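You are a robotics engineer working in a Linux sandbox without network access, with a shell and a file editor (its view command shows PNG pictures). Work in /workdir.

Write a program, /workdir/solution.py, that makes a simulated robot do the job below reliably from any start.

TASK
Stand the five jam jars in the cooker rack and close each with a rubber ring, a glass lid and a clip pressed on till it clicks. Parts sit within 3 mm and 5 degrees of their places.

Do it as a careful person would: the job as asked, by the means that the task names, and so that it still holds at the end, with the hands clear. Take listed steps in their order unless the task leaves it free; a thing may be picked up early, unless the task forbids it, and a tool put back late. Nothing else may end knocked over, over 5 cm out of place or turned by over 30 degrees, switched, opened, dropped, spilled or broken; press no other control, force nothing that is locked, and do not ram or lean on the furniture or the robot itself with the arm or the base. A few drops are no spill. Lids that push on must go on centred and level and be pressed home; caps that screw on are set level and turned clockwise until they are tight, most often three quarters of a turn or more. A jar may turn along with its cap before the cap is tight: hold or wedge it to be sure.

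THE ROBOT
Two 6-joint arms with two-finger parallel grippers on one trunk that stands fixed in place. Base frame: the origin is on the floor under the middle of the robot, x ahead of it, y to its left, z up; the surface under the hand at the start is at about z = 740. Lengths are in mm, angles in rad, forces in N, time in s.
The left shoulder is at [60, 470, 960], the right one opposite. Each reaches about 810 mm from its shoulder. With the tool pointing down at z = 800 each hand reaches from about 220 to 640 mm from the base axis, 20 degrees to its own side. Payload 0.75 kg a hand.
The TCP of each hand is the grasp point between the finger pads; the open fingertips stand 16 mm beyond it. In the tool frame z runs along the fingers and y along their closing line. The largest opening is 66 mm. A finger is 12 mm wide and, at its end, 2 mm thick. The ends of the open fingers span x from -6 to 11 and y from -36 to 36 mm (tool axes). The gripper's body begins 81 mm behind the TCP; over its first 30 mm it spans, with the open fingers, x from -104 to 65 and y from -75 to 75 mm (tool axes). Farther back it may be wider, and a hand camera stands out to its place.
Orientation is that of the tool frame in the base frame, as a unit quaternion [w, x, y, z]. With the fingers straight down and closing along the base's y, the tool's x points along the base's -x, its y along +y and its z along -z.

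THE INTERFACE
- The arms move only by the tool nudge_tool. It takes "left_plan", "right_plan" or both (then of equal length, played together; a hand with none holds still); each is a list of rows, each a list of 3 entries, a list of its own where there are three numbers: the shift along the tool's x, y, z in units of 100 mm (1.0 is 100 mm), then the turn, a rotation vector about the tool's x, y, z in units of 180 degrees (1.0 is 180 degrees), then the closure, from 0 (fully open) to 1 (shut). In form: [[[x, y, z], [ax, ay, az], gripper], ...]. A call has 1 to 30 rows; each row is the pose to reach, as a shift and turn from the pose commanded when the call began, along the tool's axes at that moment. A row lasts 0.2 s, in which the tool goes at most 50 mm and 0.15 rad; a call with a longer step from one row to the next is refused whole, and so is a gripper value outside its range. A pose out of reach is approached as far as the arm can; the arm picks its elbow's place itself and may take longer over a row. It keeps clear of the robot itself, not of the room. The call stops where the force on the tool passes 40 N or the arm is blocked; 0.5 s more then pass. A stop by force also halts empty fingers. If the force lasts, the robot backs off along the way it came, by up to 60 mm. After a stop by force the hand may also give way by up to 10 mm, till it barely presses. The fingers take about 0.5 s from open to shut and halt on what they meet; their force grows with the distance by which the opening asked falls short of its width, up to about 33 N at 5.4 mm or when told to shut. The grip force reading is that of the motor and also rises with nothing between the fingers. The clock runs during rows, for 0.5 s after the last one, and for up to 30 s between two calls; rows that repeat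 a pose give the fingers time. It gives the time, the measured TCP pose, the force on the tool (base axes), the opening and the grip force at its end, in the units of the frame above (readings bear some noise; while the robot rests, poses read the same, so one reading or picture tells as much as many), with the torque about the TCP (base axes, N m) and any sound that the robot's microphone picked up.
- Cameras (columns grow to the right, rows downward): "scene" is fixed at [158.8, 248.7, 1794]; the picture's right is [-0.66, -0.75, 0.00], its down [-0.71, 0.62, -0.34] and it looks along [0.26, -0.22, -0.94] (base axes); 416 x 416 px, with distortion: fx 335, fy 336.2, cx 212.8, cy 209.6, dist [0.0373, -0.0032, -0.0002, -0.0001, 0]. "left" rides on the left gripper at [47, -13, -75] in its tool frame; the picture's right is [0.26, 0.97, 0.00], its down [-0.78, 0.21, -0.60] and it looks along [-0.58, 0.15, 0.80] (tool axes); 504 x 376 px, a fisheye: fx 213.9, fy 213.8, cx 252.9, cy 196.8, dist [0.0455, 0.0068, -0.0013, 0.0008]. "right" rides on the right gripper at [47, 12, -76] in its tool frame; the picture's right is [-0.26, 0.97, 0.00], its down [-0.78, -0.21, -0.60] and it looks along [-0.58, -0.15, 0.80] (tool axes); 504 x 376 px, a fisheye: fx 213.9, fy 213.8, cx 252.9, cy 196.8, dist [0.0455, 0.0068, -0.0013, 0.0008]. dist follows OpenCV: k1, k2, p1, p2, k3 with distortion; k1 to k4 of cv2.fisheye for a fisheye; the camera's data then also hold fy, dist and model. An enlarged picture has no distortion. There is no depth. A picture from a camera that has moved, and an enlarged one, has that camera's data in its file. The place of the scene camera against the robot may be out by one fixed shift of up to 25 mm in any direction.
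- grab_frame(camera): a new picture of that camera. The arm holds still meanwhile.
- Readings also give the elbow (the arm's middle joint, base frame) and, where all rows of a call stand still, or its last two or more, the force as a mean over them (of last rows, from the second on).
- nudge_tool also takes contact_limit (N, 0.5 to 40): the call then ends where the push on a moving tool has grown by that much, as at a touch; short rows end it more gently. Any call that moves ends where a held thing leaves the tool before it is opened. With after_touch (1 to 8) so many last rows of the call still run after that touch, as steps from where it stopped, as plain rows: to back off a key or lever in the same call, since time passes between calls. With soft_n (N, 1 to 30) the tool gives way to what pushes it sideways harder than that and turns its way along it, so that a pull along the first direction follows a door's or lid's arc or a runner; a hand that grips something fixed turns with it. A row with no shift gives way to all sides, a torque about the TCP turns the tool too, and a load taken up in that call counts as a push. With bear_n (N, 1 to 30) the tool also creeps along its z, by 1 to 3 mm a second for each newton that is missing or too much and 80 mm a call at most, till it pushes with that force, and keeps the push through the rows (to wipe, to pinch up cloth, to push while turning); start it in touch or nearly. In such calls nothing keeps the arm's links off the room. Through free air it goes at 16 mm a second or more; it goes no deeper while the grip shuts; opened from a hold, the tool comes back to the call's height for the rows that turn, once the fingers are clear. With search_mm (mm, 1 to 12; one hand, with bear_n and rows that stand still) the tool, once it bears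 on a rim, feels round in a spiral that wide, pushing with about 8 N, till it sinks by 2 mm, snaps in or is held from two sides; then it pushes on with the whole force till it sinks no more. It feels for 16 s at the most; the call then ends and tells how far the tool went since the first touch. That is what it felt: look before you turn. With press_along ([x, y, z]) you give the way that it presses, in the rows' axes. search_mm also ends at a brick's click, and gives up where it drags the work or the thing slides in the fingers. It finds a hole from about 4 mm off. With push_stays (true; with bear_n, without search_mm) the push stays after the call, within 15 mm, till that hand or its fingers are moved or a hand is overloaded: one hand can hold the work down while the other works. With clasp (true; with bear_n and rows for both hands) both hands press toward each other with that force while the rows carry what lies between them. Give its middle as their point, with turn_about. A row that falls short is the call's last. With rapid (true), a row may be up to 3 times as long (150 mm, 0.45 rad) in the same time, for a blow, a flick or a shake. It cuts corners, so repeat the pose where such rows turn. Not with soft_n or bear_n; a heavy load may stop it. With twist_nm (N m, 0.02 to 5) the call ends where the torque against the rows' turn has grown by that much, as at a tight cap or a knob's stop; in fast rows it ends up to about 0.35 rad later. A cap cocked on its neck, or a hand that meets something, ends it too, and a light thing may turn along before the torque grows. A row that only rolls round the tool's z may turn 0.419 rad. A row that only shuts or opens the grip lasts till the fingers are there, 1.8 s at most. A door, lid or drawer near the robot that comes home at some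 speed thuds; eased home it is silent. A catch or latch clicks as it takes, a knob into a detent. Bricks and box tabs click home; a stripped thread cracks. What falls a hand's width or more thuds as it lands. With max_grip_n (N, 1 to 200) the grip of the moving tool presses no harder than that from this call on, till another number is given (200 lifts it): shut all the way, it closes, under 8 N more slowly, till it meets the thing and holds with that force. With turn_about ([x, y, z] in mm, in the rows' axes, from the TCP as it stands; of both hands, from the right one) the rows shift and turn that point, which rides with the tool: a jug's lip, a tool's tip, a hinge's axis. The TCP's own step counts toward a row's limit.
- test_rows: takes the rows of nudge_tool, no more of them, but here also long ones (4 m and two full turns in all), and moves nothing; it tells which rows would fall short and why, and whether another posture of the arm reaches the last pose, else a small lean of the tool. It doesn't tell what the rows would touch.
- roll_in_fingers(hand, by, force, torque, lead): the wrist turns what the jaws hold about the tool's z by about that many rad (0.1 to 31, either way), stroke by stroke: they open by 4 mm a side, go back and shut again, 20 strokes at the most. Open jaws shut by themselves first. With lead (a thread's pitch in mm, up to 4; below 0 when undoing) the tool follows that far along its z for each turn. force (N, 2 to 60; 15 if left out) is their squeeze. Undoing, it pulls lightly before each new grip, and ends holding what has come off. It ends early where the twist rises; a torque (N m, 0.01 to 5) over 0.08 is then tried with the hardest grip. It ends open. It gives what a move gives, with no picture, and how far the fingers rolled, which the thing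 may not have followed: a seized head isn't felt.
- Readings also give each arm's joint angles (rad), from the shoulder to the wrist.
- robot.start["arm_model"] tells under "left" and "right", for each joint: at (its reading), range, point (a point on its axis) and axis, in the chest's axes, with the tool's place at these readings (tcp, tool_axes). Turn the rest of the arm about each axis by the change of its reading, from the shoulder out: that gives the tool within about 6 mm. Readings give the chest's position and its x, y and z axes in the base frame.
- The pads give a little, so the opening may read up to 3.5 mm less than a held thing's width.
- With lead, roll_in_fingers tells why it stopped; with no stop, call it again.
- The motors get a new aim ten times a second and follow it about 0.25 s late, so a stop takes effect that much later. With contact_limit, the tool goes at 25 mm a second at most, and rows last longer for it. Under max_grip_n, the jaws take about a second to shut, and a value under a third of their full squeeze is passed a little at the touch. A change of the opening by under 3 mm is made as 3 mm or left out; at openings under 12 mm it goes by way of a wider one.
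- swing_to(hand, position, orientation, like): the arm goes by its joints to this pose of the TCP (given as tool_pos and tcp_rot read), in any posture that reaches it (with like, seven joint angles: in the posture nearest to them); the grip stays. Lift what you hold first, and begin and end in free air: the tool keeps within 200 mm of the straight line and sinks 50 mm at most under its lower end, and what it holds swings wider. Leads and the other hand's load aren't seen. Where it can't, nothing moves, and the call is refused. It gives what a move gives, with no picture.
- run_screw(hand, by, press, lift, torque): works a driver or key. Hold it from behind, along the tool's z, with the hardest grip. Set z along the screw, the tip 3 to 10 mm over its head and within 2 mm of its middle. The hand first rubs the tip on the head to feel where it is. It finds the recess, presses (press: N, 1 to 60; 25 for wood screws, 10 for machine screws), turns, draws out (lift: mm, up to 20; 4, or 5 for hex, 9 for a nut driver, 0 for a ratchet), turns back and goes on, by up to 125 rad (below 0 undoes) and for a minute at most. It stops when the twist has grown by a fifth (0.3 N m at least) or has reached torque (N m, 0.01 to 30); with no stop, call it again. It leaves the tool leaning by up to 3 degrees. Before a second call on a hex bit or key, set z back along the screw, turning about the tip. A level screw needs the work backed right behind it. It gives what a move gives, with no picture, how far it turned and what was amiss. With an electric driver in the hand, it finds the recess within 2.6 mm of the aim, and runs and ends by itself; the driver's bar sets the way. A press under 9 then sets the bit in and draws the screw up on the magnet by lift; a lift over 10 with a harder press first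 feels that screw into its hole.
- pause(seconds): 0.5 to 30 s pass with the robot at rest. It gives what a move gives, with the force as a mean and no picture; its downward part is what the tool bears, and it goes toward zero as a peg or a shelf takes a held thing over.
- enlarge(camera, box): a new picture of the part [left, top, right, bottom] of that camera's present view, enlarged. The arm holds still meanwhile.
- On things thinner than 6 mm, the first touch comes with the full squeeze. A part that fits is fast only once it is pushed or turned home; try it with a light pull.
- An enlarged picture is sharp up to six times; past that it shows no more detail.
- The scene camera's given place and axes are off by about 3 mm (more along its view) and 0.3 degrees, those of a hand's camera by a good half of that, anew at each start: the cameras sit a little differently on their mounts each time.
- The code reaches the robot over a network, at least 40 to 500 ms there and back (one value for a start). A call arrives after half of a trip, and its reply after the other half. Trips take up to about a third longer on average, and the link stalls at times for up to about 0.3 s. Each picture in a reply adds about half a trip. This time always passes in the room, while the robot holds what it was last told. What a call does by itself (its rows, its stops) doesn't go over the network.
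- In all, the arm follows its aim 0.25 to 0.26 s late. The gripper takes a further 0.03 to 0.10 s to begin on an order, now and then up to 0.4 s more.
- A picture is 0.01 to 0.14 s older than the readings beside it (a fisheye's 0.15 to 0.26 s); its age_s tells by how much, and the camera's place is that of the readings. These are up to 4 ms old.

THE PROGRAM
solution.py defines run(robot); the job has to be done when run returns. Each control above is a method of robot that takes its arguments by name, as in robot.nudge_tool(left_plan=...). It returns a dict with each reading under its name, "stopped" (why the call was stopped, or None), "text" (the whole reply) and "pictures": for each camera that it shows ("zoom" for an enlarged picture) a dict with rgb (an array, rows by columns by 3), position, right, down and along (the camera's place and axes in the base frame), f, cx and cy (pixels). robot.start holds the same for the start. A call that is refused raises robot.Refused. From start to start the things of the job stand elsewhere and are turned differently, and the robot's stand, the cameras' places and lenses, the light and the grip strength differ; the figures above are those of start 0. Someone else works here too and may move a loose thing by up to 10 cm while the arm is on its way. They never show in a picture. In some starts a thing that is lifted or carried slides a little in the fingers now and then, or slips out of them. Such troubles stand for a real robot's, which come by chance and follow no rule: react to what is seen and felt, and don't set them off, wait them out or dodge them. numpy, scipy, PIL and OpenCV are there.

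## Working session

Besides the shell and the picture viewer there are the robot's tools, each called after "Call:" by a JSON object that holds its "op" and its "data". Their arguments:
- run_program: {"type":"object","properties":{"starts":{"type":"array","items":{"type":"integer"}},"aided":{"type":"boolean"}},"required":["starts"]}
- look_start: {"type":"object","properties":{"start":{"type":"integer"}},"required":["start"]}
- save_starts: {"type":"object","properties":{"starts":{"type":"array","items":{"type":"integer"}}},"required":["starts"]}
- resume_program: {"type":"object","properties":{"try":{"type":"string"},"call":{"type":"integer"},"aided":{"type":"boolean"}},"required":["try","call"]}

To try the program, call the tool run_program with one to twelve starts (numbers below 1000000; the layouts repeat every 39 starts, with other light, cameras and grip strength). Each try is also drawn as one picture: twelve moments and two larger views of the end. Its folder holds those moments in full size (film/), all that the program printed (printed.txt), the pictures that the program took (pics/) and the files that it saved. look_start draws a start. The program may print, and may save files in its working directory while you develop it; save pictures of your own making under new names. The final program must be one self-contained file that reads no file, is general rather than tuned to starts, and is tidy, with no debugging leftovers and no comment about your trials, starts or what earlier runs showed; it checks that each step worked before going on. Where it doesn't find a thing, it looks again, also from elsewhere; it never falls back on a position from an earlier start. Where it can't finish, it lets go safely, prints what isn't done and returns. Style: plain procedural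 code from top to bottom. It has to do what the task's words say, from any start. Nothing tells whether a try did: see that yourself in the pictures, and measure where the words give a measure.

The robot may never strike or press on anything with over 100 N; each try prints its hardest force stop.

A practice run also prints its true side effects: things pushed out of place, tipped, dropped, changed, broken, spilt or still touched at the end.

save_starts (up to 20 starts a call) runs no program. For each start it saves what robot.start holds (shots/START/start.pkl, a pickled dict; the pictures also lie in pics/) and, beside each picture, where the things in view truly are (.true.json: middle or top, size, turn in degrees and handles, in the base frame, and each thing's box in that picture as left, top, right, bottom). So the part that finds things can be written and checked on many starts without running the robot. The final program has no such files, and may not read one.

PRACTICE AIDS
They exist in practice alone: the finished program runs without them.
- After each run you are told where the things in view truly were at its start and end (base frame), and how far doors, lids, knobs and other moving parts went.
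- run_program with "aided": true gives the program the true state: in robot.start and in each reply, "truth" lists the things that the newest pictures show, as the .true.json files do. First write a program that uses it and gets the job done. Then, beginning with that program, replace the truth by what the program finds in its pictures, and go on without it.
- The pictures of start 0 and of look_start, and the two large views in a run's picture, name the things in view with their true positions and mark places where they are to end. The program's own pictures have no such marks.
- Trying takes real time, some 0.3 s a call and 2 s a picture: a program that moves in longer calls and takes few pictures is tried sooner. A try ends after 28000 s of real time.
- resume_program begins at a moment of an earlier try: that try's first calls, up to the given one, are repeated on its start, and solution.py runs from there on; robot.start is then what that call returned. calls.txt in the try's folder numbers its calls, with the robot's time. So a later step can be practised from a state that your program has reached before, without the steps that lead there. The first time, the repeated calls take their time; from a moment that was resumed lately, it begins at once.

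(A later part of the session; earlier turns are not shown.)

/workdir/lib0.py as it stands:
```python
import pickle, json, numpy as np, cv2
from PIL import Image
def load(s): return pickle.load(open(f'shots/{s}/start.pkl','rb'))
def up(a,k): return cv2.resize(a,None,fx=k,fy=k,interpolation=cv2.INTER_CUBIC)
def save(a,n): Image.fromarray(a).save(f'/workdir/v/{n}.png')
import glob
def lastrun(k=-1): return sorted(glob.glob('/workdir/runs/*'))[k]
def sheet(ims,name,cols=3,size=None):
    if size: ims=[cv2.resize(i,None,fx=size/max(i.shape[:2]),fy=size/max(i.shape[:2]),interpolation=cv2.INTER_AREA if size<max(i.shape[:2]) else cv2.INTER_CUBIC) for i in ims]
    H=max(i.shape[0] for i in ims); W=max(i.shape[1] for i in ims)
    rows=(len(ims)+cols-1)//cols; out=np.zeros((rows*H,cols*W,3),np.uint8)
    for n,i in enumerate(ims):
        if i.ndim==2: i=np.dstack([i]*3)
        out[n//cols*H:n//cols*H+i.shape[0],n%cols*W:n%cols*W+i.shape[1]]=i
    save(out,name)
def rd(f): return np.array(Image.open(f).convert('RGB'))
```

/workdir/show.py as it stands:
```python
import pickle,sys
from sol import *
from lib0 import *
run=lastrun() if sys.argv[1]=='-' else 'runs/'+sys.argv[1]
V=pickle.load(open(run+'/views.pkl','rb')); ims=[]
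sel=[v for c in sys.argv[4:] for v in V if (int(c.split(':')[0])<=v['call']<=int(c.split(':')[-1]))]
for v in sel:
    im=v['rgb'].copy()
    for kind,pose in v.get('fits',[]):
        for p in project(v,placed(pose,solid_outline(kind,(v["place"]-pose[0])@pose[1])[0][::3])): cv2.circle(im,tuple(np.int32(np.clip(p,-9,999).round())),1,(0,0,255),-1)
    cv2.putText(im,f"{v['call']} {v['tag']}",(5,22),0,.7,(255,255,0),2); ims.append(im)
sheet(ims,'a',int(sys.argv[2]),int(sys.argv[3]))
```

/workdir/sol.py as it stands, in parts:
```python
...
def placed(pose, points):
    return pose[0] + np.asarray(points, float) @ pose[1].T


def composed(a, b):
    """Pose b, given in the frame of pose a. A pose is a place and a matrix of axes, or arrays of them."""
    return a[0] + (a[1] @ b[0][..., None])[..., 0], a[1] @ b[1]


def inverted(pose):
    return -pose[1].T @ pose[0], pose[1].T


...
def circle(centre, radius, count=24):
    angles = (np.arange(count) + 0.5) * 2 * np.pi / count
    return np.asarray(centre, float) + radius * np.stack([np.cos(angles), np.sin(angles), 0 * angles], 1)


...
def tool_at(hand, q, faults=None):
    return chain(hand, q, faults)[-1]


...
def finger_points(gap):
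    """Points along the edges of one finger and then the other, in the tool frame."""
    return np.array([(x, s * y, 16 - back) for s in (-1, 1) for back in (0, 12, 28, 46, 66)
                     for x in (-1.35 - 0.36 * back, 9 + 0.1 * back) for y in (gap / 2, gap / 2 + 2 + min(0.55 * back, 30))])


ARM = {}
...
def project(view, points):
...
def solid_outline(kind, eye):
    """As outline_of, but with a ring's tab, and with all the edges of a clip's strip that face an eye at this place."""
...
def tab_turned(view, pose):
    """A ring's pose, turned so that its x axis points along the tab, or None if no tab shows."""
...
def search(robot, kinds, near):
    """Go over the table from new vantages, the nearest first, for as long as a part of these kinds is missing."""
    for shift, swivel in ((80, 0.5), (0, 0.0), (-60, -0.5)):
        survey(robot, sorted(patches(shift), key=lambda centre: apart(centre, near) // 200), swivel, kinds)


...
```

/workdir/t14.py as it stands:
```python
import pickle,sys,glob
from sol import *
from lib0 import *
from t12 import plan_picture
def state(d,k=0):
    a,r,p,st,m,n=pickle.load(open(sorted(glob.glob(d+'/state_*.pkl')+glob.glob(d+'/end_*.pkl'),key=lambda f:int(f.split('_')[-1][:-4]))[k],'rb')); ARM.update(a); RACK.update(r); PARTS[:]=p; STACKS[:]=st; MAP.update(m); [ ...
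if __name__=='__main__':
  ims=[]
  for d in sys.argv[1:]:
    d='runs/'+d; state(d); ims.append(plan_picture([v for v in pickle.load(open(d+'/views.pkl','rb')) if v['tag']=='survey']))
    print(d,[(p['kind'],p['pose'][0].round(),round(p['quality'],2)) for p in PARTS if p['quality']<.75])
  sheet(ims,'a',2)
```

```bash
cd /workdir && tail -22 runs/027_start14/out.txt | head -5; grep -n -A12 "^\[39[0-9]\] MOVE\|^\[38[5-9]\] MOVE" runs/027_start14/out.txt | cut -c1-170 | head -40; OMP_NUM_THREADS=1 python3 show.py 027_start14 4 400 392:450
```

```text
[678] MOVE clip left 32 17 4.96 [245.7  98.9 740. ] -> [330. 220. 740.] relay
[682]   sight clip 0.45 [-0.2  0.5  0.3] deg [ 0.   0.  -0.3]
[686] MOVE clip left 32 17 4.96 [245.8  99.1 740. ] -> [330. 220. 740.] relay
[690]   sight clip 0.51 [-0.1  0.7  0.6] deg [ 0.   0.  -1.2]
[694] MOVE clip left 32 17 5.33 [245.9  98.9 740. ] -> [330. 220. 740.] relay
70:[390] MOVE ring right 8 30 0.36 [ 539.8 -287.2  760. ] -> [413.8 -83.6 808. ] seat
71-[395]   sight ring 0.96 [0.8 0.4 0.1] deg [  -0.    -0.  -129.3]
72-[403] grip ring 11.8 miss [-0.2 -0.4 -1. ] F [-0.7 -0.   1.4]
73-[405] STOP stopped in row 4 (right hand): the held thing left the tool; the commanded pose is now the measured one
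74-[405] PUT FAILED 0.0
75-[414] rack seen [-0.1 -0.1  0. ] 0.03
76-[414]   sight ring 0.95 [-0.2 -0.2 -0.1] deg [0. 0. 0.]
77-[423]   stray ring 0.31 [ 608.8 -206.9  748.9] deg [ 12.  -57.7   0. ]
78-[423] MOVE ring right 20 17 7.51 [ 608.8 -206.9  748.9] -> [310.   0. 740.] relay
79-[427]   sight ring 0.61 [-3.9 -2.3 -3.7] deg [  -2.2  -16.3 -105.8]
80-[427] MOVE ring right 20 17 7.48 [ 604.9 -209.2  745.2] -> [310.   0. 740.] relay
81-[432]   sight ring 0.54 [-0.4 -1.8 -0.9] deg [  -0.    -0.  -117.6]
82-[436] NO MOVE ring [array([ 605.9, -208.8,  740. ])]
```

View /workdir/v/a.png

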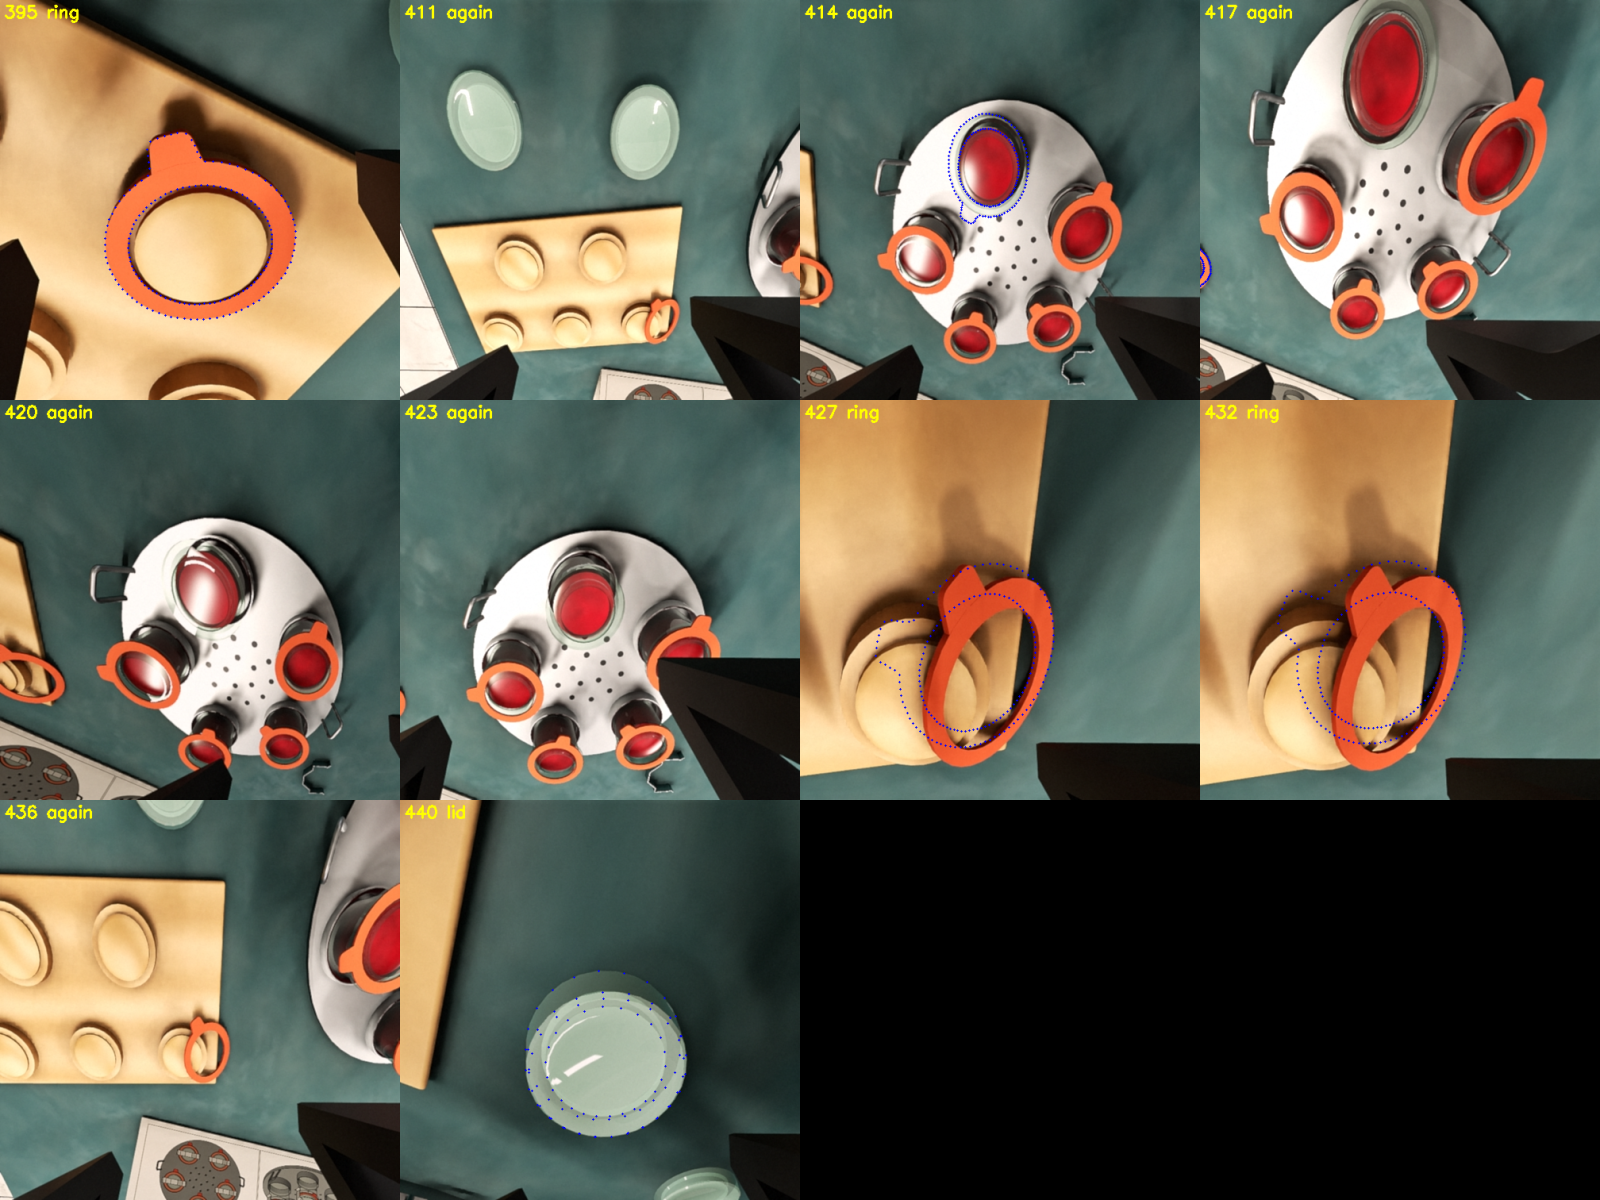

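```bash
cd /workdir && cat > t34.py <<'E'
import glob,re,numpy as np
num=lambda s:[float(x) for x in re.findall(r'-?\d+\.?\d*',s)]
for d in sorted(glob.glob('runs/02[5-7]_start*')):
    L=open(d+'/out.txt').read().split('\n'); row=[]; big=[]
    for i,l in enumerate(L):
        if ' MOVE ' in l and 'NO MOVE' not in l: mv=l.split()
        if 'grip ring' in l:
            n=num(l); out='X' if 'left the tool' in L[i+1] else ''
            dn=[x for x in L[i+1:i+5] if ' down ' in x]
            row.append(f"{out}{mv[4]}:{n[1]}/{n[4]}"+(f">{dn[0].split()[-1]}" if dn and not out else ''))
        if re.search('held|HELD',l) and 'STOP' not in l:
            n=num(l)
            if np.linalg.norm(n[2:5])>3 or np.linalg.norm(n[5:8])>5: big.append(l)
    print(d[5:],' '.join(row))
    for b in big: print('      ',b)
E
python3 t34.py
```

```text
025_start0 
025_start1 
025_start2 
025_start3 
025_start4 
025_start5 
025_start6 
025_start7 
026_start0 20:12.1/0.1>12.1 20:11.7/-1.6>11.7 20:12.2/0.1>12.2 20:12.6/1.0>12.6 8:11.7/-0.2>11.7
       [266]   HELD WIDE jar 0.75 [-0.6  0.1 -6.2] deg [0.  0.3 0.3]
       [498]   held lid 0.7 [ 2.4 -2.6 -2.7] deg [-0.7  0.3  0.4]
       [526]   HELD WIDE lid 0.19 [ 1.4  4.5 -4. ] deg [ 2.5 -4.   0.5]
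       [560]   held lid 0.44 [-1.4  2.4 -2.2] deg [-0.2  1.  -0.5]
       [584]   held lid 0.65 [ 0.9 -3.1 -0.5] deg [-0.4  0.2 -0.1]
026_start1 20:12.4/-0.8>12.4 20:12.1/2.0>12.1 20:11.9/-0.3>11.9 8:12.4/0.4>12.4 20:11.9/-0.6>11.9 8:12.1/-1.3>11.9
       [233]   HELD WIDE jar 0.8 [-1.6  0.7 -6.3] deg [0.1 0.4 0.2]
       [288]   HELD WIDE jar 0.81 [-1.4  2.9 -5.9] deg [ 1.7  1.5 -0.3]
       [483]   held lid 0.58 [ 2.  -1.5 -2.4] deg [-0.3  0.1 -0.5]
       [848]   held lid 0.79 [ 2.4 -2.7 -0.2] deg [-0.2  0.  -1.2]
026_start2 20:11.6/-1.3>11.6 20:11.6/-0.2>11.6 32:12.4/1.3>12.4 X20:11.6/-1.4 20:12.0/-0.3>9.6 8:12.4/-0.2>12.4 20:11.4/0.8>11.4 43:11.4/-0.2>11.0
       [265]   HELD WIDE jar 0.78 [-1.   0.8 -6.4] deg [ 0.4  0.6 -0.5]
       [710]   HELD WIDE lid 0.33 [0.3 4.6 0.6] deg [-3.2  7.5 -0.5]
       [715]   HELD WIDE lid 0.66 [-2.7 -0.1 -1.7] deg [ 3.8 -7.5  0.2]
026_start3 32:12.0/1.3>12.0 20:11.1/0.4>9.6 20:11.1/-2.5>11.1 20:12.3/0.8>12.0 32:12.0/2.1>12.0 32:10.5/-0.4>10.5 32:11.4/-0.2>11.4 20:11.7/-0.6>11.7 32:11.1/-1.6>11.4 32:10.8/-3.4>10.8
       [359]   held ring 0.59 [-2.7 -1.3  0.4] deg [-0.3 -0.5 -1.9]
       [799]   HELD WIDE clip 0.83 [-0.2  0.6 -3.7] deg [-5.7  0.1  0.1]
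026_start4 20:12.3/0.8>12.3 X8:11.5/-1.0 8:12.2/-1.2>12.3 8:12.5/-0.1>12.5 20:12.2/1.0>12.2
       [451]   held lid 0.8 [-2.8  2.  -0.3] deg [ 0.5  0.1 -0.2]
026_start5 20:11.9/-0.2>11.9 20:12.4/0.2>12.4 8:12.2/-0.5>11.9 20:11.6/-2.4>11.6 20:12.4/0.4>12.4 8:11.6/-1.1>11.6
       [426]   held ring 0.58 [-2.6 -1.5  1. ] deg [-0.6 -2.  -3.1]
       [560]   held lid 0.76 [-2.5  1.8 -0.1] deg [ 0.7  0.4 -1.2]
026_start6 32:11.8/0.9>11.8 20:11.8/0.8>11.8 20:12.0/-0.2>12.0 20:12.6/-0.8>12.6 20:12.6/1.0>12.6
026_start7 20:11.2/-0.7>11.2 20:11.8/0.2>11.8 32:12.0/1.3>12.0 20:11.5/-1.1>11.5 20:12.6/0.1>12.6 20:12.6/-0.0>12.6
       [544]   held lid 0.6 [-0.2 -0.5 -3.4] deg [-2.1  1.7  0. ]
       [789]   held clip 0.84 [-0.1  1.6 -3.1] deg [-1.2  0.1 -0.3]
027_start1 20:12.4/1.4>12.4 20:12.4/1.4>12.4 8:12.2/0.0>12.2 20:11.0/-2.2>11.0 8:12.2/0.2>12.2
       [678]   held clip 0.83 [ 0.4  0.4 -3.2] deg [2.  0.1 0.1]
027_start10 32:11.1/-1.3>11.1 32:11.7/-0.1>11.7 20:11.7/-1.5>11.7 20:12.0/0.1>12.0 20:12.3/-0.2>12.3
027_start11 43:12.4/0.1>12.2 32:12.2/0.8>12.0 20:12.4/0.9>12.4 20:12.4/0.7>12.4 20:12.4/0.6>12.4
027_start12 20:11.9/-1.1>11.9 20:11.2/-4.3>11.2 43:12.2/0.9>12.2 20:12.6/1.6>12.6 20:12.6/-0.0>12.6 20:12.6/0.7>12.6
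027_start13 32:11.2/-0.8>11.2 20:12.0/-0.8>12.0 20:12.0/-0.1>12.0 20:11.6/-1.0>11.6 8:12.4/1.2>12.4
027_start14 20:11.8/-1.0>11.8 20:11.8/-1.4>11.8 8:11.8/-0.9>11.8 20:11.8/-0.3>11.8 X8:11.8/-1.0
       [158]   held jar 0.86 [ 0.7 -2.3 -2.2] deg [-2.2 -0.7  0.4]
027_start15 20:11.5/-0.8>11.5 20:11.8/-1.0>11.8 8:12.1/-1.2>12.1 8:11.5/-1.1>11.5 8:12.1/1.0>12.1
027_start16 20:12.5/0.0>12.5 20:12.1/0.9>12.1 20:12.4/0.1>12.4 8:12.0/-0.1>12.0 8:12.1/-0.2>12.1
027_start17 8:12.5/1.2>12.5 X8:11.6/-0.8 8:12.5/0.5>12.5 8:11.9/-0.5>11.9 X8:11.6/-0.9 20:0.0/-1.2 20:0.0/-0.1 20:0.0/0.9 20:0.0/-0.4 20:10.9/0.9>10.9 8:4.3/2.2 -12:12.2/2.3>12.2 20:12.5/0.5>12.5
       [525]   held ring 0.95 [-3.  -0.3 -0.3] deg [-1.1  1.7  2.9]
       [726]   held lid 0.73 [ 2.2 -3.1  0.4] deg [-0.5 -0.2  0.5]
027_start4 20:11.8/-1.3>11.8 8:11.5/-0.5>11.5 8:12.0/0.4>12.0 8:12.0/0.3>10.9 20:12.0/-0.7>12.2
027_start8 32:11.9/0.7>11.9 32:11.6/-0.1>11.6 20:10.5/-1.5>10.5 20:11.9/0.1>11.9 20:11.9/0.1>11.9 20:12.2/1.4>12.2
       [450]   held ring 0.81 [-0.1  2.9  1.5] deg [ 0.5 -0.2  0.6]
027_start9 20:12.6/0.6>12.6 20:12.6/-0.8>12.4 20:12.4/0.4>12.4 20:11.1/-1.1>11.1 32:11.6/-1.5>11.6 20:12.6/1.3>12.6 20:12.2/-1.4>12.2
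```

```bash
cd /workdir && cat > t35.py <<'E'
import glob,re,numpy as np,pickle
num=lambda s:[float(x) for x in re.findall(r'-?\d+\.?\d*',s)]
for d in sorted(glob.glob('runs/02[6-7]_start*')):
    L=open(d+'/out.txt').read().split('\n'); G={e['call']:e for e in pickle.load(open(d+'/log.pkl','rb'))}
    for i,l in enumerate(L):
        if ' MOVE ' in l and 'NO MOVE' not in l: mv=l.split()
        if 'grip ring' in l and (mv[4]=='8' or 'left the tool' in L[i+1]):
            n=num(l); c=int(n[0]); h=mv[3]
            print(d[5:],'X' if 'left the tool' in L[i+1] else ' ',mv[4],n[2:5],[(G[k]['rep'][h+'_finger_gap'],round(G[k]['rep'][h+'_grasp_force']),round(G[k]['rep'][h+'_tool_pos'][2]-G[c]['rep'][h+'_tool_pos'][2])) for k in range(c,c+5) if k in G])
E
python3 t35.py
```

```text
026_start0   8 [-0.6, 0.2, -0.2] [(11.7, 33, 0), (11.7, 33, 31), (11.7, 33, 124), (11.7, 33, 122), (11.7, 33, 122)]
026_start1   8 [0.6, 0.5, 0.4] [(12.4, 33, 0), (12.4, 33, 32), (12.4, 33, 122), (12.4, 33, 116), (12.4, 33, 116)]
026_start1   8 [-0.0, -0.1, -1.3] [(12.1, 33, 0), (11.9, 33, 32), (11.9, 33, 123), (12.1, 33, 121), (12.1, 33, 121)]
026_start2 X 20 [-0.1, 1.2, -1.4] [(11.6, 33, 0), (11.6, 33, 30), (0.0, 26, 96), (30.0, 0, 96), (30.0, 0, 147)]
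026_start2   8 [0.2, 0.3, -0.2] [(12.4, 33, 0), (12.4, 32, 32), (12.4, 33, 124), (12.4, 33, 121), (12.4, 33, 120)]
026_start4 X 8 [-1.0, 0.2, -1.0] [(11.5, 33, 0), (11.5, 33, 30), (11.5, 33, 122), (0.0, 26, 117), (30.1, 0, 117)]
026_start4   8 [0.5, 0.8, -1.2] [(12.2, 34, 0), (12.2, 33, 32), (12.2, 32, 123), (12.2, 33, 120), (12.2, 34, 120)]
026_start4   8 [1.1, -0.0, -0.1] [(12.5, 33, 0), (12.5, 33, 31), (12.5, 33, 122), (12.5, 33, 122), (12.5, 33, 121)]
026_start5   8 [0.1, -0.7, -0.5] [(12.2, 33, 0), (12.2, 33, 31), (11.9, 32, 121), (11.9, 33, 123), (11.9, 33, 123)]
026_start5   8 [-1.0, -0.2, -1.1] [(11.6, 33, 0), (11.6, 33, 31), (11.6, 33, 123), (11.6, 33, 121), (11.6, 33, 121)]
027_start1   8 [-0.0, -0.5, 0.0] [(12.2, 33, 0), (12.2, 33, 32), (12.2, 33, 123), (12.2, 33, 117), (12.2, 33, 117)]
027_start1   8 [0.3, 0.3, 0.2] [(12.2, 33, 0), (12.2, 33, 32), (12.2, 32, 122), (12.2, 33, 120), (12.2, 33, 120)]
027_start13   8 [1.2, 0.4, 1.2] [(12.4, 33, 0), (12.4, 33, 33), (12.4, 33, 122), (12.4, 33, 120), (12.4, 33, 120)]
027_start14   8 [-0.7, 0.6, -0.9] [(11.8, 33, 0), (11.8, 34, 30), (11.8, 33, 123), (11.8, 33, 124), (11.8, 33, 124)]
027_start14 X 8 [-0.2, -0.4, -1.0] [(11.8, 32, 0), (11.8, 33, 32), (0.0, 26, 100), (30.0, 0, 100), (66.1, 0, 100)]
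027_start15   8 [-0.0, -0.8, -1.2] [(12.1, 33, 0), (12.1, 33, 32), (12.1, 33, 124), (12.1, 32, 120), (12.1, 34, 120)]
027_start15   8 [-1.2, 0.6, -1.1] [(11.5, 33, 0), (11.5, 33, 30), (11.5, 33, 123), (11.5, 33, 119), (11.5, 32, 119)]
027_start15   8 [0.2, 0.5, 1.0] [(12.1, 33, 0), (12.1, 34, 31), (12.1, 33, 122), (12.1, 34, 120), (12.1, 33, 120)]
027_start16   8 [0.1, 0.6, -0.1] [(12.0, 33, 0), (12.0, 34, 32), (12.0, 33, 121), (12.0, 33, 121), (12.0, 33, 121)]
027_start16   8 [-0.0, 0.3, -0.2] [(12.1, 33, 0), (12.1, 33, 32), (12.1, 34, 122), (12.1, 33, 121), (12.1, 33, 121)]
027_start17   8 [0.2, -0.2, 1.2] [(12.5, 33, 0), (12.5, 33, 32), (12.5, 33, 124), (12.5, 33, 119), (12.5, 33, 119)]
027_start17 X 8 [-0.5, 0.4, -0.8] [(11.6, 33, 0), (11.6, 33, 32), (0.0, 26, 122), (30.0, 0, 122), (66.0, 0, 122)]
027_start17   8 [0.1, -0.4, 0.5] [(12.5, 33, 0), (12.5, 33, 31), (12.5, 34, 123), (12.5, 33, 117), (12.5, 33, 117)]
027_start17   8 [-0.5, 0.7, -0.5] [(11.9, 33, 0), (11.9, 34, 30), (11.9, 33, 123), (11.9, 32, 123), (11.9, 33, 123)]
027_start17 X 8 [-0.7, -0.1, -0.9] [(11.6, 33, 0), (11.6, 33, 31), (11.6, 33, 124), (0.0, 26, 117), (30.0, 0, 117)]
027_start17   8 [0.7, 0.9, 2.2] [(4.3, 33, 0), (4.3, 33, 33), (4.6, 33, 127), (4.6, 33, 128), (4.6, 33, 128)]
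027_start4   8 [0.4, -0.9, -0.5] [(11.5, 33, 0), (11.5, 33, 31), (11.5, 33, 122), (11.5, 33, 119), (11.5, 33, 119)]
027_start4   8 [-0.7, -0.3, 0.4] [(12.0, 33, 0), (12.0, 33, 29), (12.0, 33, 121), (12.0, 33, 122), (12.0, 33, 122)]
027_start4   8 [-0.3, -0.1, 0.3] [(12.0, 33, 0), (12.0, 33, 33), (12.0, 33, 122), (10.9, 33, 121), (10.9, 33, 121)]
```

```bash
cd /workdir && cat > t36.py <<'E'
import glob,re,pickle
from t14 import *
from sol import *
np.set_printoptions(precision=1,suppress=True,linewidth=200)
num=lambda s:[float(x) for x in re.findall(r'-?\d+\.?\d*',s)]
R=[]
for d in sorted(glob.glob('runs/02[6-7]_start*')):
    state(d,0)
    L=open(d+'/out.txt').read().split('\n'); G={e['call']:e for e in pickle.load(open(d+'/log.pkl','rb'))}
    V={v['call']:v for v in pickle.load(open(d+'/views.pkl','rb'))}
    for i,l in enumerate(L):
        if ' MOVE ' in l and 'NO MOVE' not in l: mv=l.split()
        if 'grip ring' in l and mv[5]=='30' and '760.' in ' '.join(mv[7:12]):
            n=num(l); c=int(n[0]); h=mv[3]; v=V[int(num(L[i-1])[0])]; pose=v['notes'][0][2]
            pose=tab_turned(dict(v,fingers=v['fingers'].astype(np.float32)),pose)
            if pose is None: continue
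            out=[]
            for k in (c-1,c):
                t=tool_at(h,G[k]['q'],ARM[h]['faults']); rel=composed(inverted(pose),t)
                a,b=placed(rel,finger_points(0)[[0,4]]); x=a+(b-a)*(1-a[2])/(b[2]-a[2]); out+=[x[0],x[1],a[2]]
            R.append([int(mv[4]),n[1]]+out); print(d[5:],'X' if 'left the tool' in L[i+1] else ' ',np.array(R[-1]),round(pose[0][2],1))
R=np.array(R); print(R.mean(0),R.std(0)); print(np.corrcoef(R.T)[1]); print(np.polyfit(R[:,5],R[:,1],1))
E
OMP_NUM_THREADS=1 timeout 550 python3 t36.py
```

```text
026_start0   [20.  12.1 27.9  1.6 -2.9 26.5  1.3 -2.5] 759.6
026_start0   [20.  11.7 27.9  1.3 -3.8 27.8  1.6 -4.3] 759.4
026_start0   [20.  12.2 27.8  1.3 -3.  26.9 -0.6 -2.7] 759.2
026_start0   [20.  12.6 27.   0.7 -1.7 26.9  0.5 -1.7] 759.4
026_start0   [ 8.  11.7 28.4 -0.7 -2.7 27.9 -0.5 -2.9] 759.6
026_start1   [20.  12.4 26.8  0.1 -3.3 26.9 -0.  -3.5] 759.6
026_start1   [20.  11.9 28.   0.4 -2.9 27.5 -1.  -3. ] 760.0
026_start1   [ 8.  12.4 27.3 -0.6 -2.1 27.3 -0.7 -2.3] 760.0
026_start1   [20.  11.9 27.8 -1.  -3.2 27.9 -0.8 -3.3] 760.4
026_start1   [ 8.  12.1 27.2  0.3 -3.5 27.6  0.  -4. ] 759.8
026_start2   [20.  11.6 28.9 -0.  -4.  28.3 -0.2 -3.9] 758.5
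026_start2   [32.  12.4 27.  -1.9 -1.3 26.8 -2.4 -1.3] 759.0
026_start2 X [20.  11.6 29.3  0.9 -4.4 28.  -1.1 -4.1] 758.3
026_start2   [20.  12.  28.4 -0.1 -2.9 27.8  0.4 -3. ] 759.0
026_start2   [ 8.  12.4 27.8 -0.2 -2.8 27.3 -0.1 -2.8] 759.2
026_start3   [32.  12.  26.  -2.  -1.1 26.4 -2.2 -1.3] 760.7
026_start3   [32.  12.  27.1 -0.9 -0.9 26.6  0.9 -0.4] 760.7
026_start3   [32.  11.4 28.9 -1.1 -2.8 28.5 -0.4 -2.8] 760.7
026_start3   [32.  11.1 29.   0.2 -4.2 28.6  0.5 -4.2] 760.6
026_start3   [32.  10.8 29.8  1.6 -6.  29.   1.3 -5.9] 760.9
026_start4   [20.  12.3 27.2 -1.  -1.6 27.3 -0.3 -1.9] 760.2
026_start4 X [ 8.  11.5 28.5 -0.  -3.5 28.4  0.2 -3.7] 759.9
026_start4   [ 8.  12.2 26.8 -0.7 -3.6 27.  -0.9 -3.9] 759.7
026_start4   [ 8.  12.5 26.7  0.4 -2.5 26.8  0.5 -2.9] 760.2
026_start4   [20.  12.2 27.8 -0.1 -2.1 26.6  0.8 -1.7] 760.0
026_start5   [20.  11.9 28.   0.8 -2.8 27.9  1.  -2.9] 760.5
026_start5   [20.  12.4 25.9  0.4 -2.2 26.2 -0.1 -2.5] 760.5
026_start5   [ 8.  12.2 27.3  0.3 -3.  27.3  0.7 -3.2] 760.2
026_start5   [20.  12.4 27.4  0.7 -2.4 26.4  0.7 -2.3] 760.8
026_start5   [ 8.  11.6 28.1 -0.3 -3.5 28.4 -0.5 -3.8] 760.5
026_start6   [32.  11.8 28.4 -0.4 -1.5 28.3 -0.5 -1.6] 759.7
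026_start6   [20.  11.8 28.4 -0.7 -2.1 28.3 -0.3 -2.1] 759.9
026_start6   [20.  12.  28.6 -0.7 -3.3 26.8 -0.2 -2.9] 759.9
026_start6   [20.  12.6 26.8  0.4 -3.3 26.7  0.6 -3.4] 759.9
026_start6   [20.  12.6 26.8 -0.5 -1.5 26.8 -0.8 -1.7] 759.8
026_start7   [20.  11.2 29.9  0.4 -4.2 27.4 -0.7 -3.3] 759.6
026_start7   [32.  12.  26.7 -1.6 -1.1 26.7 -2.4 -1.3] 758.7
026_start7   [20.  11.5 29.3  0.4 -4.1 27.9 -0.  -3.8] 759.2
026_start7   [20.  12.6 27.5 -0.3 -2.6 26.9 -0.3 -2.6] 759.6
026_start7   [20.  12.6 26.7 -0.4 -1.8 26.8 -0.5 -2.7] 759.8
027_start1   [20.  12.4 25.8 -0.2 -1.1 25.8 -0.1 -1.3] 760.1
027_start1   [20.  12.4 26.1 -1.4 -1.1 26.3 -1.4 -1.4] 760.4
027_start1   [ 8.  12.2 27.4  0.4 -2.5 27.7  0.5 -2.7] 759.7
027_start1   [20.  11.  29.5 -0.1 -5.2 28.6  0.  -4.9] 760.5
027_start1   [ 8.  12.2 27.7 -0.1 -2.4 27.3  0.  -2.5] 759.9
027_start10   [32.  11.1 29.4  0.7 -4.6 27.9 -0.3 -3.9] 760.5
027_start10   [32.  11.7 27.8 -0.5 -2.2 27.4 -0.4 -2.6] 760.3
027_start10   [20.  11.7 28.4 -0.6 -4.3 28.   0.9 -4.3] 760.2
027_start10   [20.  12.  28.4 -0.7 -2.9 27.4 -0.2 -2.6] 760.2
027_start10   [20.  12.3 28.1 -0.2 -3.2 26.9 -0.3 -2.9] 760.3
027_start11   [43.  12.4 28.8 -0.9 -0.7 28.7 -1.1 -0.8] 760.4
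027_start11   [32.  12.2 27.6 -0.8 -2.2 27.2 -0.6 -1.9] 760.3
027_start11   [20.  12.4 26.5  0.3 -2.1 25.2 -0.6 -1.8] 760.6
027_start11   [20.  12.4 27.4  0.7 -1.9 27.4  0.4 -2. ] 760.0
027_start11   [20.  12.4 26.4 -0.7 -1.9 26.5  0.  -2.1] 760.3
027_start12   [20.  11.9 28.   0.7 -3.7 27.   0.  -3.7] 759.5
027_start12   [43.  12.2 27.8  0.5 -0.1 27.6  0.3 -0. ] 759.7
027_start12   [20.  12.6 25.3 -0.3 -1.  25.7 -0.1 -1.2] 759.7
027_start12   [20.  12.6 26.9 -0.2 -2.4 26.6 -0.6 -2.6] 759.9
027_start12   [20.  12.6 26.  -0.2 -1.1 26.6  0.  -2. ] 759.0
027_start13   [32.  11.2 29.1 -0.1 -3.7 28.5 -0.5 -3.4] 759.3
027_start13   [20.  12.  28.4 -0.3 -3.7 27.6  0.2 -3.5] 759.5
027_start13   [20.  12.  27.5  0.1 -2.9 27.5  0.1 -2.9] 758.9
027_start13   [20.  11.6 28.9  0.2 -3.4 28.3 -0.2 -3.7] 759.3
027_start13   [ 8.  12.4 26.9  1.2 -1.2 26.8  0.7 -1.5] 759.5
027_start14   [20.  11.8 27.5 -0.3 -3.  28.  -0.6 -3.7] 760.0
027_start14   [20.  11.8 28.1  0.6 -4.  28.1  0.9 -4.2] 760.2
027_start14   [ 8.  11.8 27.6 -0.9 -2.8 28.3 -0.6 -3.6] 759.7
027_start14   [20.  11.8 28.5 -0.7 -3.3 27.2 -0.7 -2.9] 760.3
027_start14 X [ 8.  11.8 28.6 -0.4 -3.6 28.   0.1 -3.7] 760.1
027_start15   [20.  11.5 29.4  0.4 -3.8 27.9  0.4 -3.4] 760.3
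027_start15   [20.  11.8 27.3  1.2 -3.5 27.3  1.3 -3.6] 760.2
027_start15   [ 8.  12.1 26.9  0.6 -3.8 27.1  0.8 -3.9] 760.3
027_start15   [ 8.  11.5 28.9 -0.  -3.6 28.8 -0.4 -3.8] 760.5
027_start15   [ 8.  12.1 27.7  0.7 -1.6 27.5 -0.2 -1.7] 760.4
027_start16   [20.  12.5 27.  -0.3 -2.6 26.6 -0.6 -2.7] 760.4
027_start16   [20.  12.1 27.9 -0.7 -1.4 27.4 -0.4 -1.8] 760.4
027_start16   [20.  12.4 27.3  0.6 -2.7 26.   0.1 -2.5] 760.6
027_start16   [ 8.  12.  28.1 -0.5 -2.5 27.7 -0.7 -2.8] 760.3
027_start16   [ 8.  12.1 27.4  0.  -2.4 27.5 -0.2 -2.9] 760.6
027_start17   [ 8.  12.5 27.1  0.4 -0.9 27.8  0.3 -1.5] 759.6
027_start17 X [ 8.  11.6 28.3 -0.1 -3.3 28.2 -0.1 -3.5] 759.9
027_start17   [ 8.  12.5 26.7 -0.3 -2.  27.6  0.4 -2.2] 759.9
027_start17   [ 8.  11.9 28.   0.  -3.2 28.  -0.7 -3.2] 759.7
027_start17 X [ 8.  11.6 28.2 -0.1 -3.5 28.1 -0.4 -3.6] 760.0
027_start4   [20.  11.8 28.1  1.5 -3.6 27.1 -0.  -3.9] 760.4
027_start4   [ 8.  11.5 28.1  2.4 -3.7 26.8  0.7 -3.2] 760.1
027_start4   [ 8.  12.  28.2  0.4 -2.1 28.5  0.3 -2.3] 760.0
027_start4   [ 8.  12.  28.2 -0.1 -2.4 28.2 -0.1 -2.5] 760.4
027_start4   [20.  12.  27.4 -0.1 -3.1 27.2  0.5 -3.4] 760.1
027_start8   [32.  11.9 27.8  0.  -1.5 27.8 -0.2 -1.8] 759.2
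027_start8   [32.  11.6 28.7  0.4 -2.7 28.6 -0.5 -2.6] 759.0
027_start8   [20.  10.5 28.3 -1.  -3.8 28.4 -0.8 -4.2] 756.6
027_start8   [20.  11.9 25.9  0.4 -2.6 25.3 -0.1 -2.6] 757.9
027_start8   [20.  12.2 28.7  0.2 -1.8 26.8  0.6 -1.2] 759.2
027_start9   [20.  12.6 26.  -0.1 -2.1 25.4 -1.  -2. ] 759.6
027_start9   [20.  12.4 27.  -0.6 -2.  27.1 -0.9 -2.2] 760.3
027_start9   [32.  11.6 29.2  0.4 -3.8 28.1  0.6 -4.1] 760.4
027_start9   [20.  12.6 27.3  0.1 -1.8 25.7  0.3 -1.3] 759.6
027_start9   [20.  12.2 27.5  0.7 -4.  27.6  0.6 -4.1] 760.4
[19.  12.  27.7 -0.  -2.7 27.4 -0.1 -2.8] [8.4 0.4 1.  0.7 1.1 0.8 0.7 1. ]
[-0.1  1.  -0.8 -0.1  0.7 -0.7 -0.1  0.6]
[-0.4 21.9]
```

```bash
cd /workdir && cat > t37.py <<'E'
import glob,re,numpy as np,sys
num=lambda s:[float(x) for x in re.findall(r'-?\d+\.?\d*',s)]
for d in sorted(glob.glob('runs/'+sys.argv[1]+'_start*')):
    L=open(d+'/out.txt').read().split('\n')
    for i,l in enumerate(L):
        if ' sight ' in l:
            n=num(l)
            if n[1]<.66 or np.linalg.norm(n[2:4])>6: print(d[5:],l,'|',L[i-1][:70])
        if 'missing' in l and '[0, 0, 0, 0]' not in l: print(d[5:],l[:60])
E
python3 t37.py '02[67]'
```

```text
026_start0 [540]   sight lid 0.77 [ 6.4  2.9 -0.1] deg [0. 0. 0.] | [526] PUT FAILED 54.6
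026_start2 [956]   sight clip 0.62 [ 2.4 -0.3  0.2] deg [ 0.   0.  -0.2] | [944] SWING REFUSED [ 0.6  0.5  1.5  0.5  1.7 -2.4]
027_start11 [733]   sight clip 0.55 [0.2 0.9 1.2] deg [ 0.   0.  -0.5] | [726] MOVE clip left 20 17 5.23 [242.7 271.3 740. ] -> [410. 380. 740.
027_start11 [741]   sight clip 0.53 [0.1 0.9 1.3] deg [ 0.   0.  -0.2] | [737] MOVE clip left 20 17 5.23 [242.9 271.4 740. ] -> [410. 380. 740.
027_start11 [749]   sight clip 0.46 [0.7 0.9 0.5] deg [0.  0.  1.6] | [745] MOVE clip left 20 17 5.23 [242.8 271.4 740. ] -> [410. 380. 740.
027_start11 [757]   sight clip 0.6 [-0.3  1.7  0.5] deg [ 0.  0. -0.] | [753] MOVE clip left 32 17 5.87 [243.  271.5 740. ] -> [410. 380. 740.
027_start14 [427]   sight ring 0.61 [-3.9 -2.3 -3.7] deg [  -2.2  -16.3 -105.8] | [423] MOVE ring right 20 17 7.51 [ 608.8 -206.9  748.9] -> [310.   0. 
027_start14 [432]   sight ring 0.54 [-0.4 -1.8 -0.9] deg [  -0.    -0.  -117.6] | [427] MOVE ring right 20 17 7.48 [ 604.9 -209.2  745.2] -> [310.   0. 
027_start14 [674]   sight clip 0.42 [ 0.  -0.   0.3] deg [ 0.   0.  -0.5] | [667] MOVE clip left 32 17 4.96 [245.7  99.3 740. ] -> [330. 220. 740.
027_start14 [682]   sight clip 0.45 [-0.2  0.5  0.3] deg [ 0.   0.  -0.3] | [678] MOVE clip left 32 17 4.96 [245.7  98.9 740. ] -> [330. 220. 740.
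027_start14 [690]   sight clip 0.51 [-0.1  0.7  0.6] deg [ 0.   0.  -1.2] | [686] MOVE clip left 32 17 4.96 [245.8  99.1 740. ] -> [330. 220. 740.
027_start14 [698]   sight clip 0.47 [0.1 0.  0.5] deg [0.  0.  0.7] | [694] MOVE clip left 32 17 5.33 [245.9  98.9 740. ] -> [330. 220. 740.
027_start14 [728]   sight clip 1.0 [6.3 0.5 1.3] deg [0. 0. 4.] | [714] grip clip 1.1 miss [ 0.7  0.7 -0.8] F [-5.   1.6  1.4]
027_start15 [193]   sight jar 0.63 [0.4 0.3 0. ] deg [0. 0. 0.] | [188] MOVE jar left 32 66 0.41 [625.5 163.  740. ] -> [415.2 -53.8 748
027_start17 [425]   sight ring 0.65 [ 4.6 -1.9 -0.7] deg [0. 0. 0.] | [421] MOVE ring right 20 30 0.4 [ 537.  -354.5  760. ] -> [ 470.4 -138
027_start17 [445]   sight ring 0.67 [ 5.5 -3.2 -1.4] deg [0. 0. 0.] | [441] MOVE ring right 20 30 0.4 [ 536.8 -354.   760. ] -> [ 470.4 -138
027_start17 [466]   sight ring 0.65 [ 6.6 -3.6 -1.4] deg [0. 0. 0.] | [462] MOVE ring right 20 30 0.62 [ 536.5 -353.8  760. ] -> [ 470.4 -13
027_start17 [487]   sight ring 0.66 [ 6.3 -3.5 -1.6] deg [0. 0. 0.] | [483] MOVE ring right 20 30 0.44 [ 536.6 -354.   760. ] -> [ 470.4 -13
027_start17 [738]   sight clip 0.0 [0.1 0.7 0.1] deg [ 0.   0.  -0.4] | [733] MOVE clip right 20 17 4.61 [296.6 117.8 740. ] -> [ 390. -300.  
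027_start17 [975]   sight clip 0.3 [-0.8 -0.9 -1.1] deg [ 0.   0.  -0.9] | [968] MOVE clip left 43 17 6.18 [204.2  49.3 740. ] -> [330. 280. 740.
027_start17 [983]   sight clip 0.29 [-1.7 -0.3 -2.3] deg [ 0.   0.  -0.6] | [979] MOVE clip left 43 17 6.2 [203.9  48.8 740. ] -> [330. 280. 740.]
027_start17 [991]   sight clip 0.27 [-0.8 -0.3 -1.4] deg [ 0.   0.  -0.8] | [987] MOVE clip left 43 17 6.21 [204.   48.9 740. ] -> [330. 280. 740.
027_start17 [999]   sight clip 0.44 [-0.1 -1.1 -1.2] deg [ 0.   0.  -0.8] | [995] MOVE clip left 32 17 6.57 [203.9  48.8 740. ] -> [410. 380. 740.
027_start17 [1007]   sight clip 0.37 [-0.1 -0.2 -0.4] deg [ 0.   0.  -1.6] | [1003] MOVE clip left 32 17 6.66 [203.9  48.9 740. ] -> [330. 280. 740
027_start17 [1015]   sight clip 0.46 [ 0.1 -1.2 -0.7] deg [ 0.   0.  -0.7] | [1011] MOVE clip left 32 17 7.62 [204.   48.8 740. ] -> [410. 380. 740
027_start17 [1023]   sight clip 0.26 [-0.3 -1.1 -0.8] deg [ 0.   0.  -1.4] | [1019] MOVE clip left 48 17 6.93 [204.1  48.7 740. ] -> [330. 280. 740
027_start17 [1031]   sight clip 0.55 [-0.  -1.1 -1.2] deg [ 0.   0.  -0.8] | [1027] MOVE clip left 20 17 8.86 [204.2  48.6 740. ] -> [410. 380. 740
027_start17 [1039]   sight clip 0.27 [-0.1 -1.1 -1.5] deg [ 0.   0.  -0.8] | [1035] MOVE clip left 43 17 7.89 [204.  49. 740.] -> [330. 280. 740.] 
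027_start4 [534]   sight lid 0.13 [-4.1 -4.4  5.8] deg [ 8.7  8.  -0.4] | [529] MOVE lid right 32 66 0.92 [ 242.6 -175.9  740. ] -> [ 438.1 -119
027_start8 [372]   sight ring 0.95 [ 3.5  7.4 -2.7] deg [0. 0. 0.] | [372] rack seen [0.1 0.1 0. ] -0.07
027_start8 [407]   sight ring 0.99 [-0.8 -9.4  1.2] deg [0. 0. 0.] | [402] MOVE ring left 20 30 0.85 [505.6  40.8 806.8] -> [503.4  31.7 80
```

```bash
cd /workdir && cat > show2.py <<'E'
import pickle,sys
from sol import *
from lib0 import *
ims=[]; C={}
for a in sys.argv[3:]:
    r,c=a.split('/'); r='runs/0'+r.replace('_','_start')
    if r not in C: C[r]=pickle.load(open(r+'/views.pkl','rb'))
    for v in C[r]:
        if int(c.split(':')[0])<=v['call']<=int(c.split(':')[-1]):
            im=v['rgb'].copy()
            for kind,pose in v.get('fits',[]):
                for p in project(v,placed(pose,solid_outline(kind,(v["place"]-pose[0])@pose[1])[0][::3])): cv2.circle(im,tuple(np.int32(np.clip(p,-9,999).round())),1,(0,0,255),-1)
            cv2.putText(im,f"{a.split('/')[0]} {v['call']} {v['tag']}",(5,22),0,.7,(255,255,0),2); ims.append(im)
sheet(ims,'a',int(sys.argv[1]),int(sys.argv[2]))
E
OMP_NUM_THREADS=1 python3 show2.py 4 380 27_17/425 27_17/738:744 27_4/534:545 27_8/350:410; sed -n '/\[345\]/,/\[425\]/p' runs/027_start8/out.txt | cut -c1-150 | head -30; grep -A22 "^\[33[0-9]\] MOVE\|^\[34[0-9]\] MOVE" runs/027_start8/out.txt | cut -c1-150| head -40
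```

```text
[331] MOVE ring right 20 30 0.36 [ 648.9 -407.   760. ] -> [503.4  31.7 808. ] seat
[336]   sight ring 0.98 [-1.2 -0.3 -3.4] deg [0. 0. 0.]
[342] grip ring 10.5 miss [-1.   0.7 -1.5] F [-2.3 -0.6  1.8]
[348]   held ring 0.48 [-0.4 -1.9 -0.4] deg [ 0.5  0.3 -2. ]
[348]   under jar 0.81 [0.3 0.5 0. ] deg [0. 0. 0.]
[354] down True miss [0.4 0.8 3.1] F [0.3 0.4 3.7] 10.5
[358]   sight ring 0.72 [ 0.5 -2.2 -2.9] deg [  -0.   -0. -165.]
[372] rack seen [0.1 0.1 0. ] -0.07
[372]   sight ring 0.95 [ 3.5  7.4 -2.7] deg [0. 0. 0.]
[372] MOVE ring right 20 30 0.6 [507.   39.1 805.3] -> [503.4  31.7 808. ] seat
[376]   sight ring 0.85 [ 2.1 -2.7  2.5] deg [  -1.2  -11.3 -156.4]
[381] NOT GRIPPED [0.4 2.7 5.7] F [2.1 3.5 6.6]
[384] MOVE ring left 20 30 0.47 [509.1  36.4 807.8] -> [503.4  31.7 808. ] seat
[391]   sight ring 0.81 [-3.5  4.4 -1. ] deg [-8.2 -7.6  0. ]
[399] NOT GRIPPED [ 1.1 -2.7  9.2] F [-5.6  4.5  9.3]
[402] MOVE ring left 20 30 0.85 [505.6  40.8 806.8] -> [503.4  31.7 808. ] seat
[407]   sight ring 0.99 [-0.8 -9.4  1.2] deg [0. 0. 0.]
[414] grip ring 11.9 miss [-0.1 -1.5  0.1] F [-1.6  1.6  2. ]
[420]   held ring 0.91 [-0.1 -0.7  0.2] deg [ 0.1 -0.1  0.4]
[420]   under jar 0.72 [ 2. -1.  0.] deg [0. 0. 0.]
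[426] down True miss [ 0.  -0.   1.9] F [-0.4 -0.2  1.7] 11.9
[430]   sight ring 0.97 [ 0.3 -0.1  0.1] deg [  0.   0. 165.]
[430] MOVE ring right 20 30 1.0 [ 576.5 -274.5  760. ] -> [572.1 -96.3 808. ] seat
```

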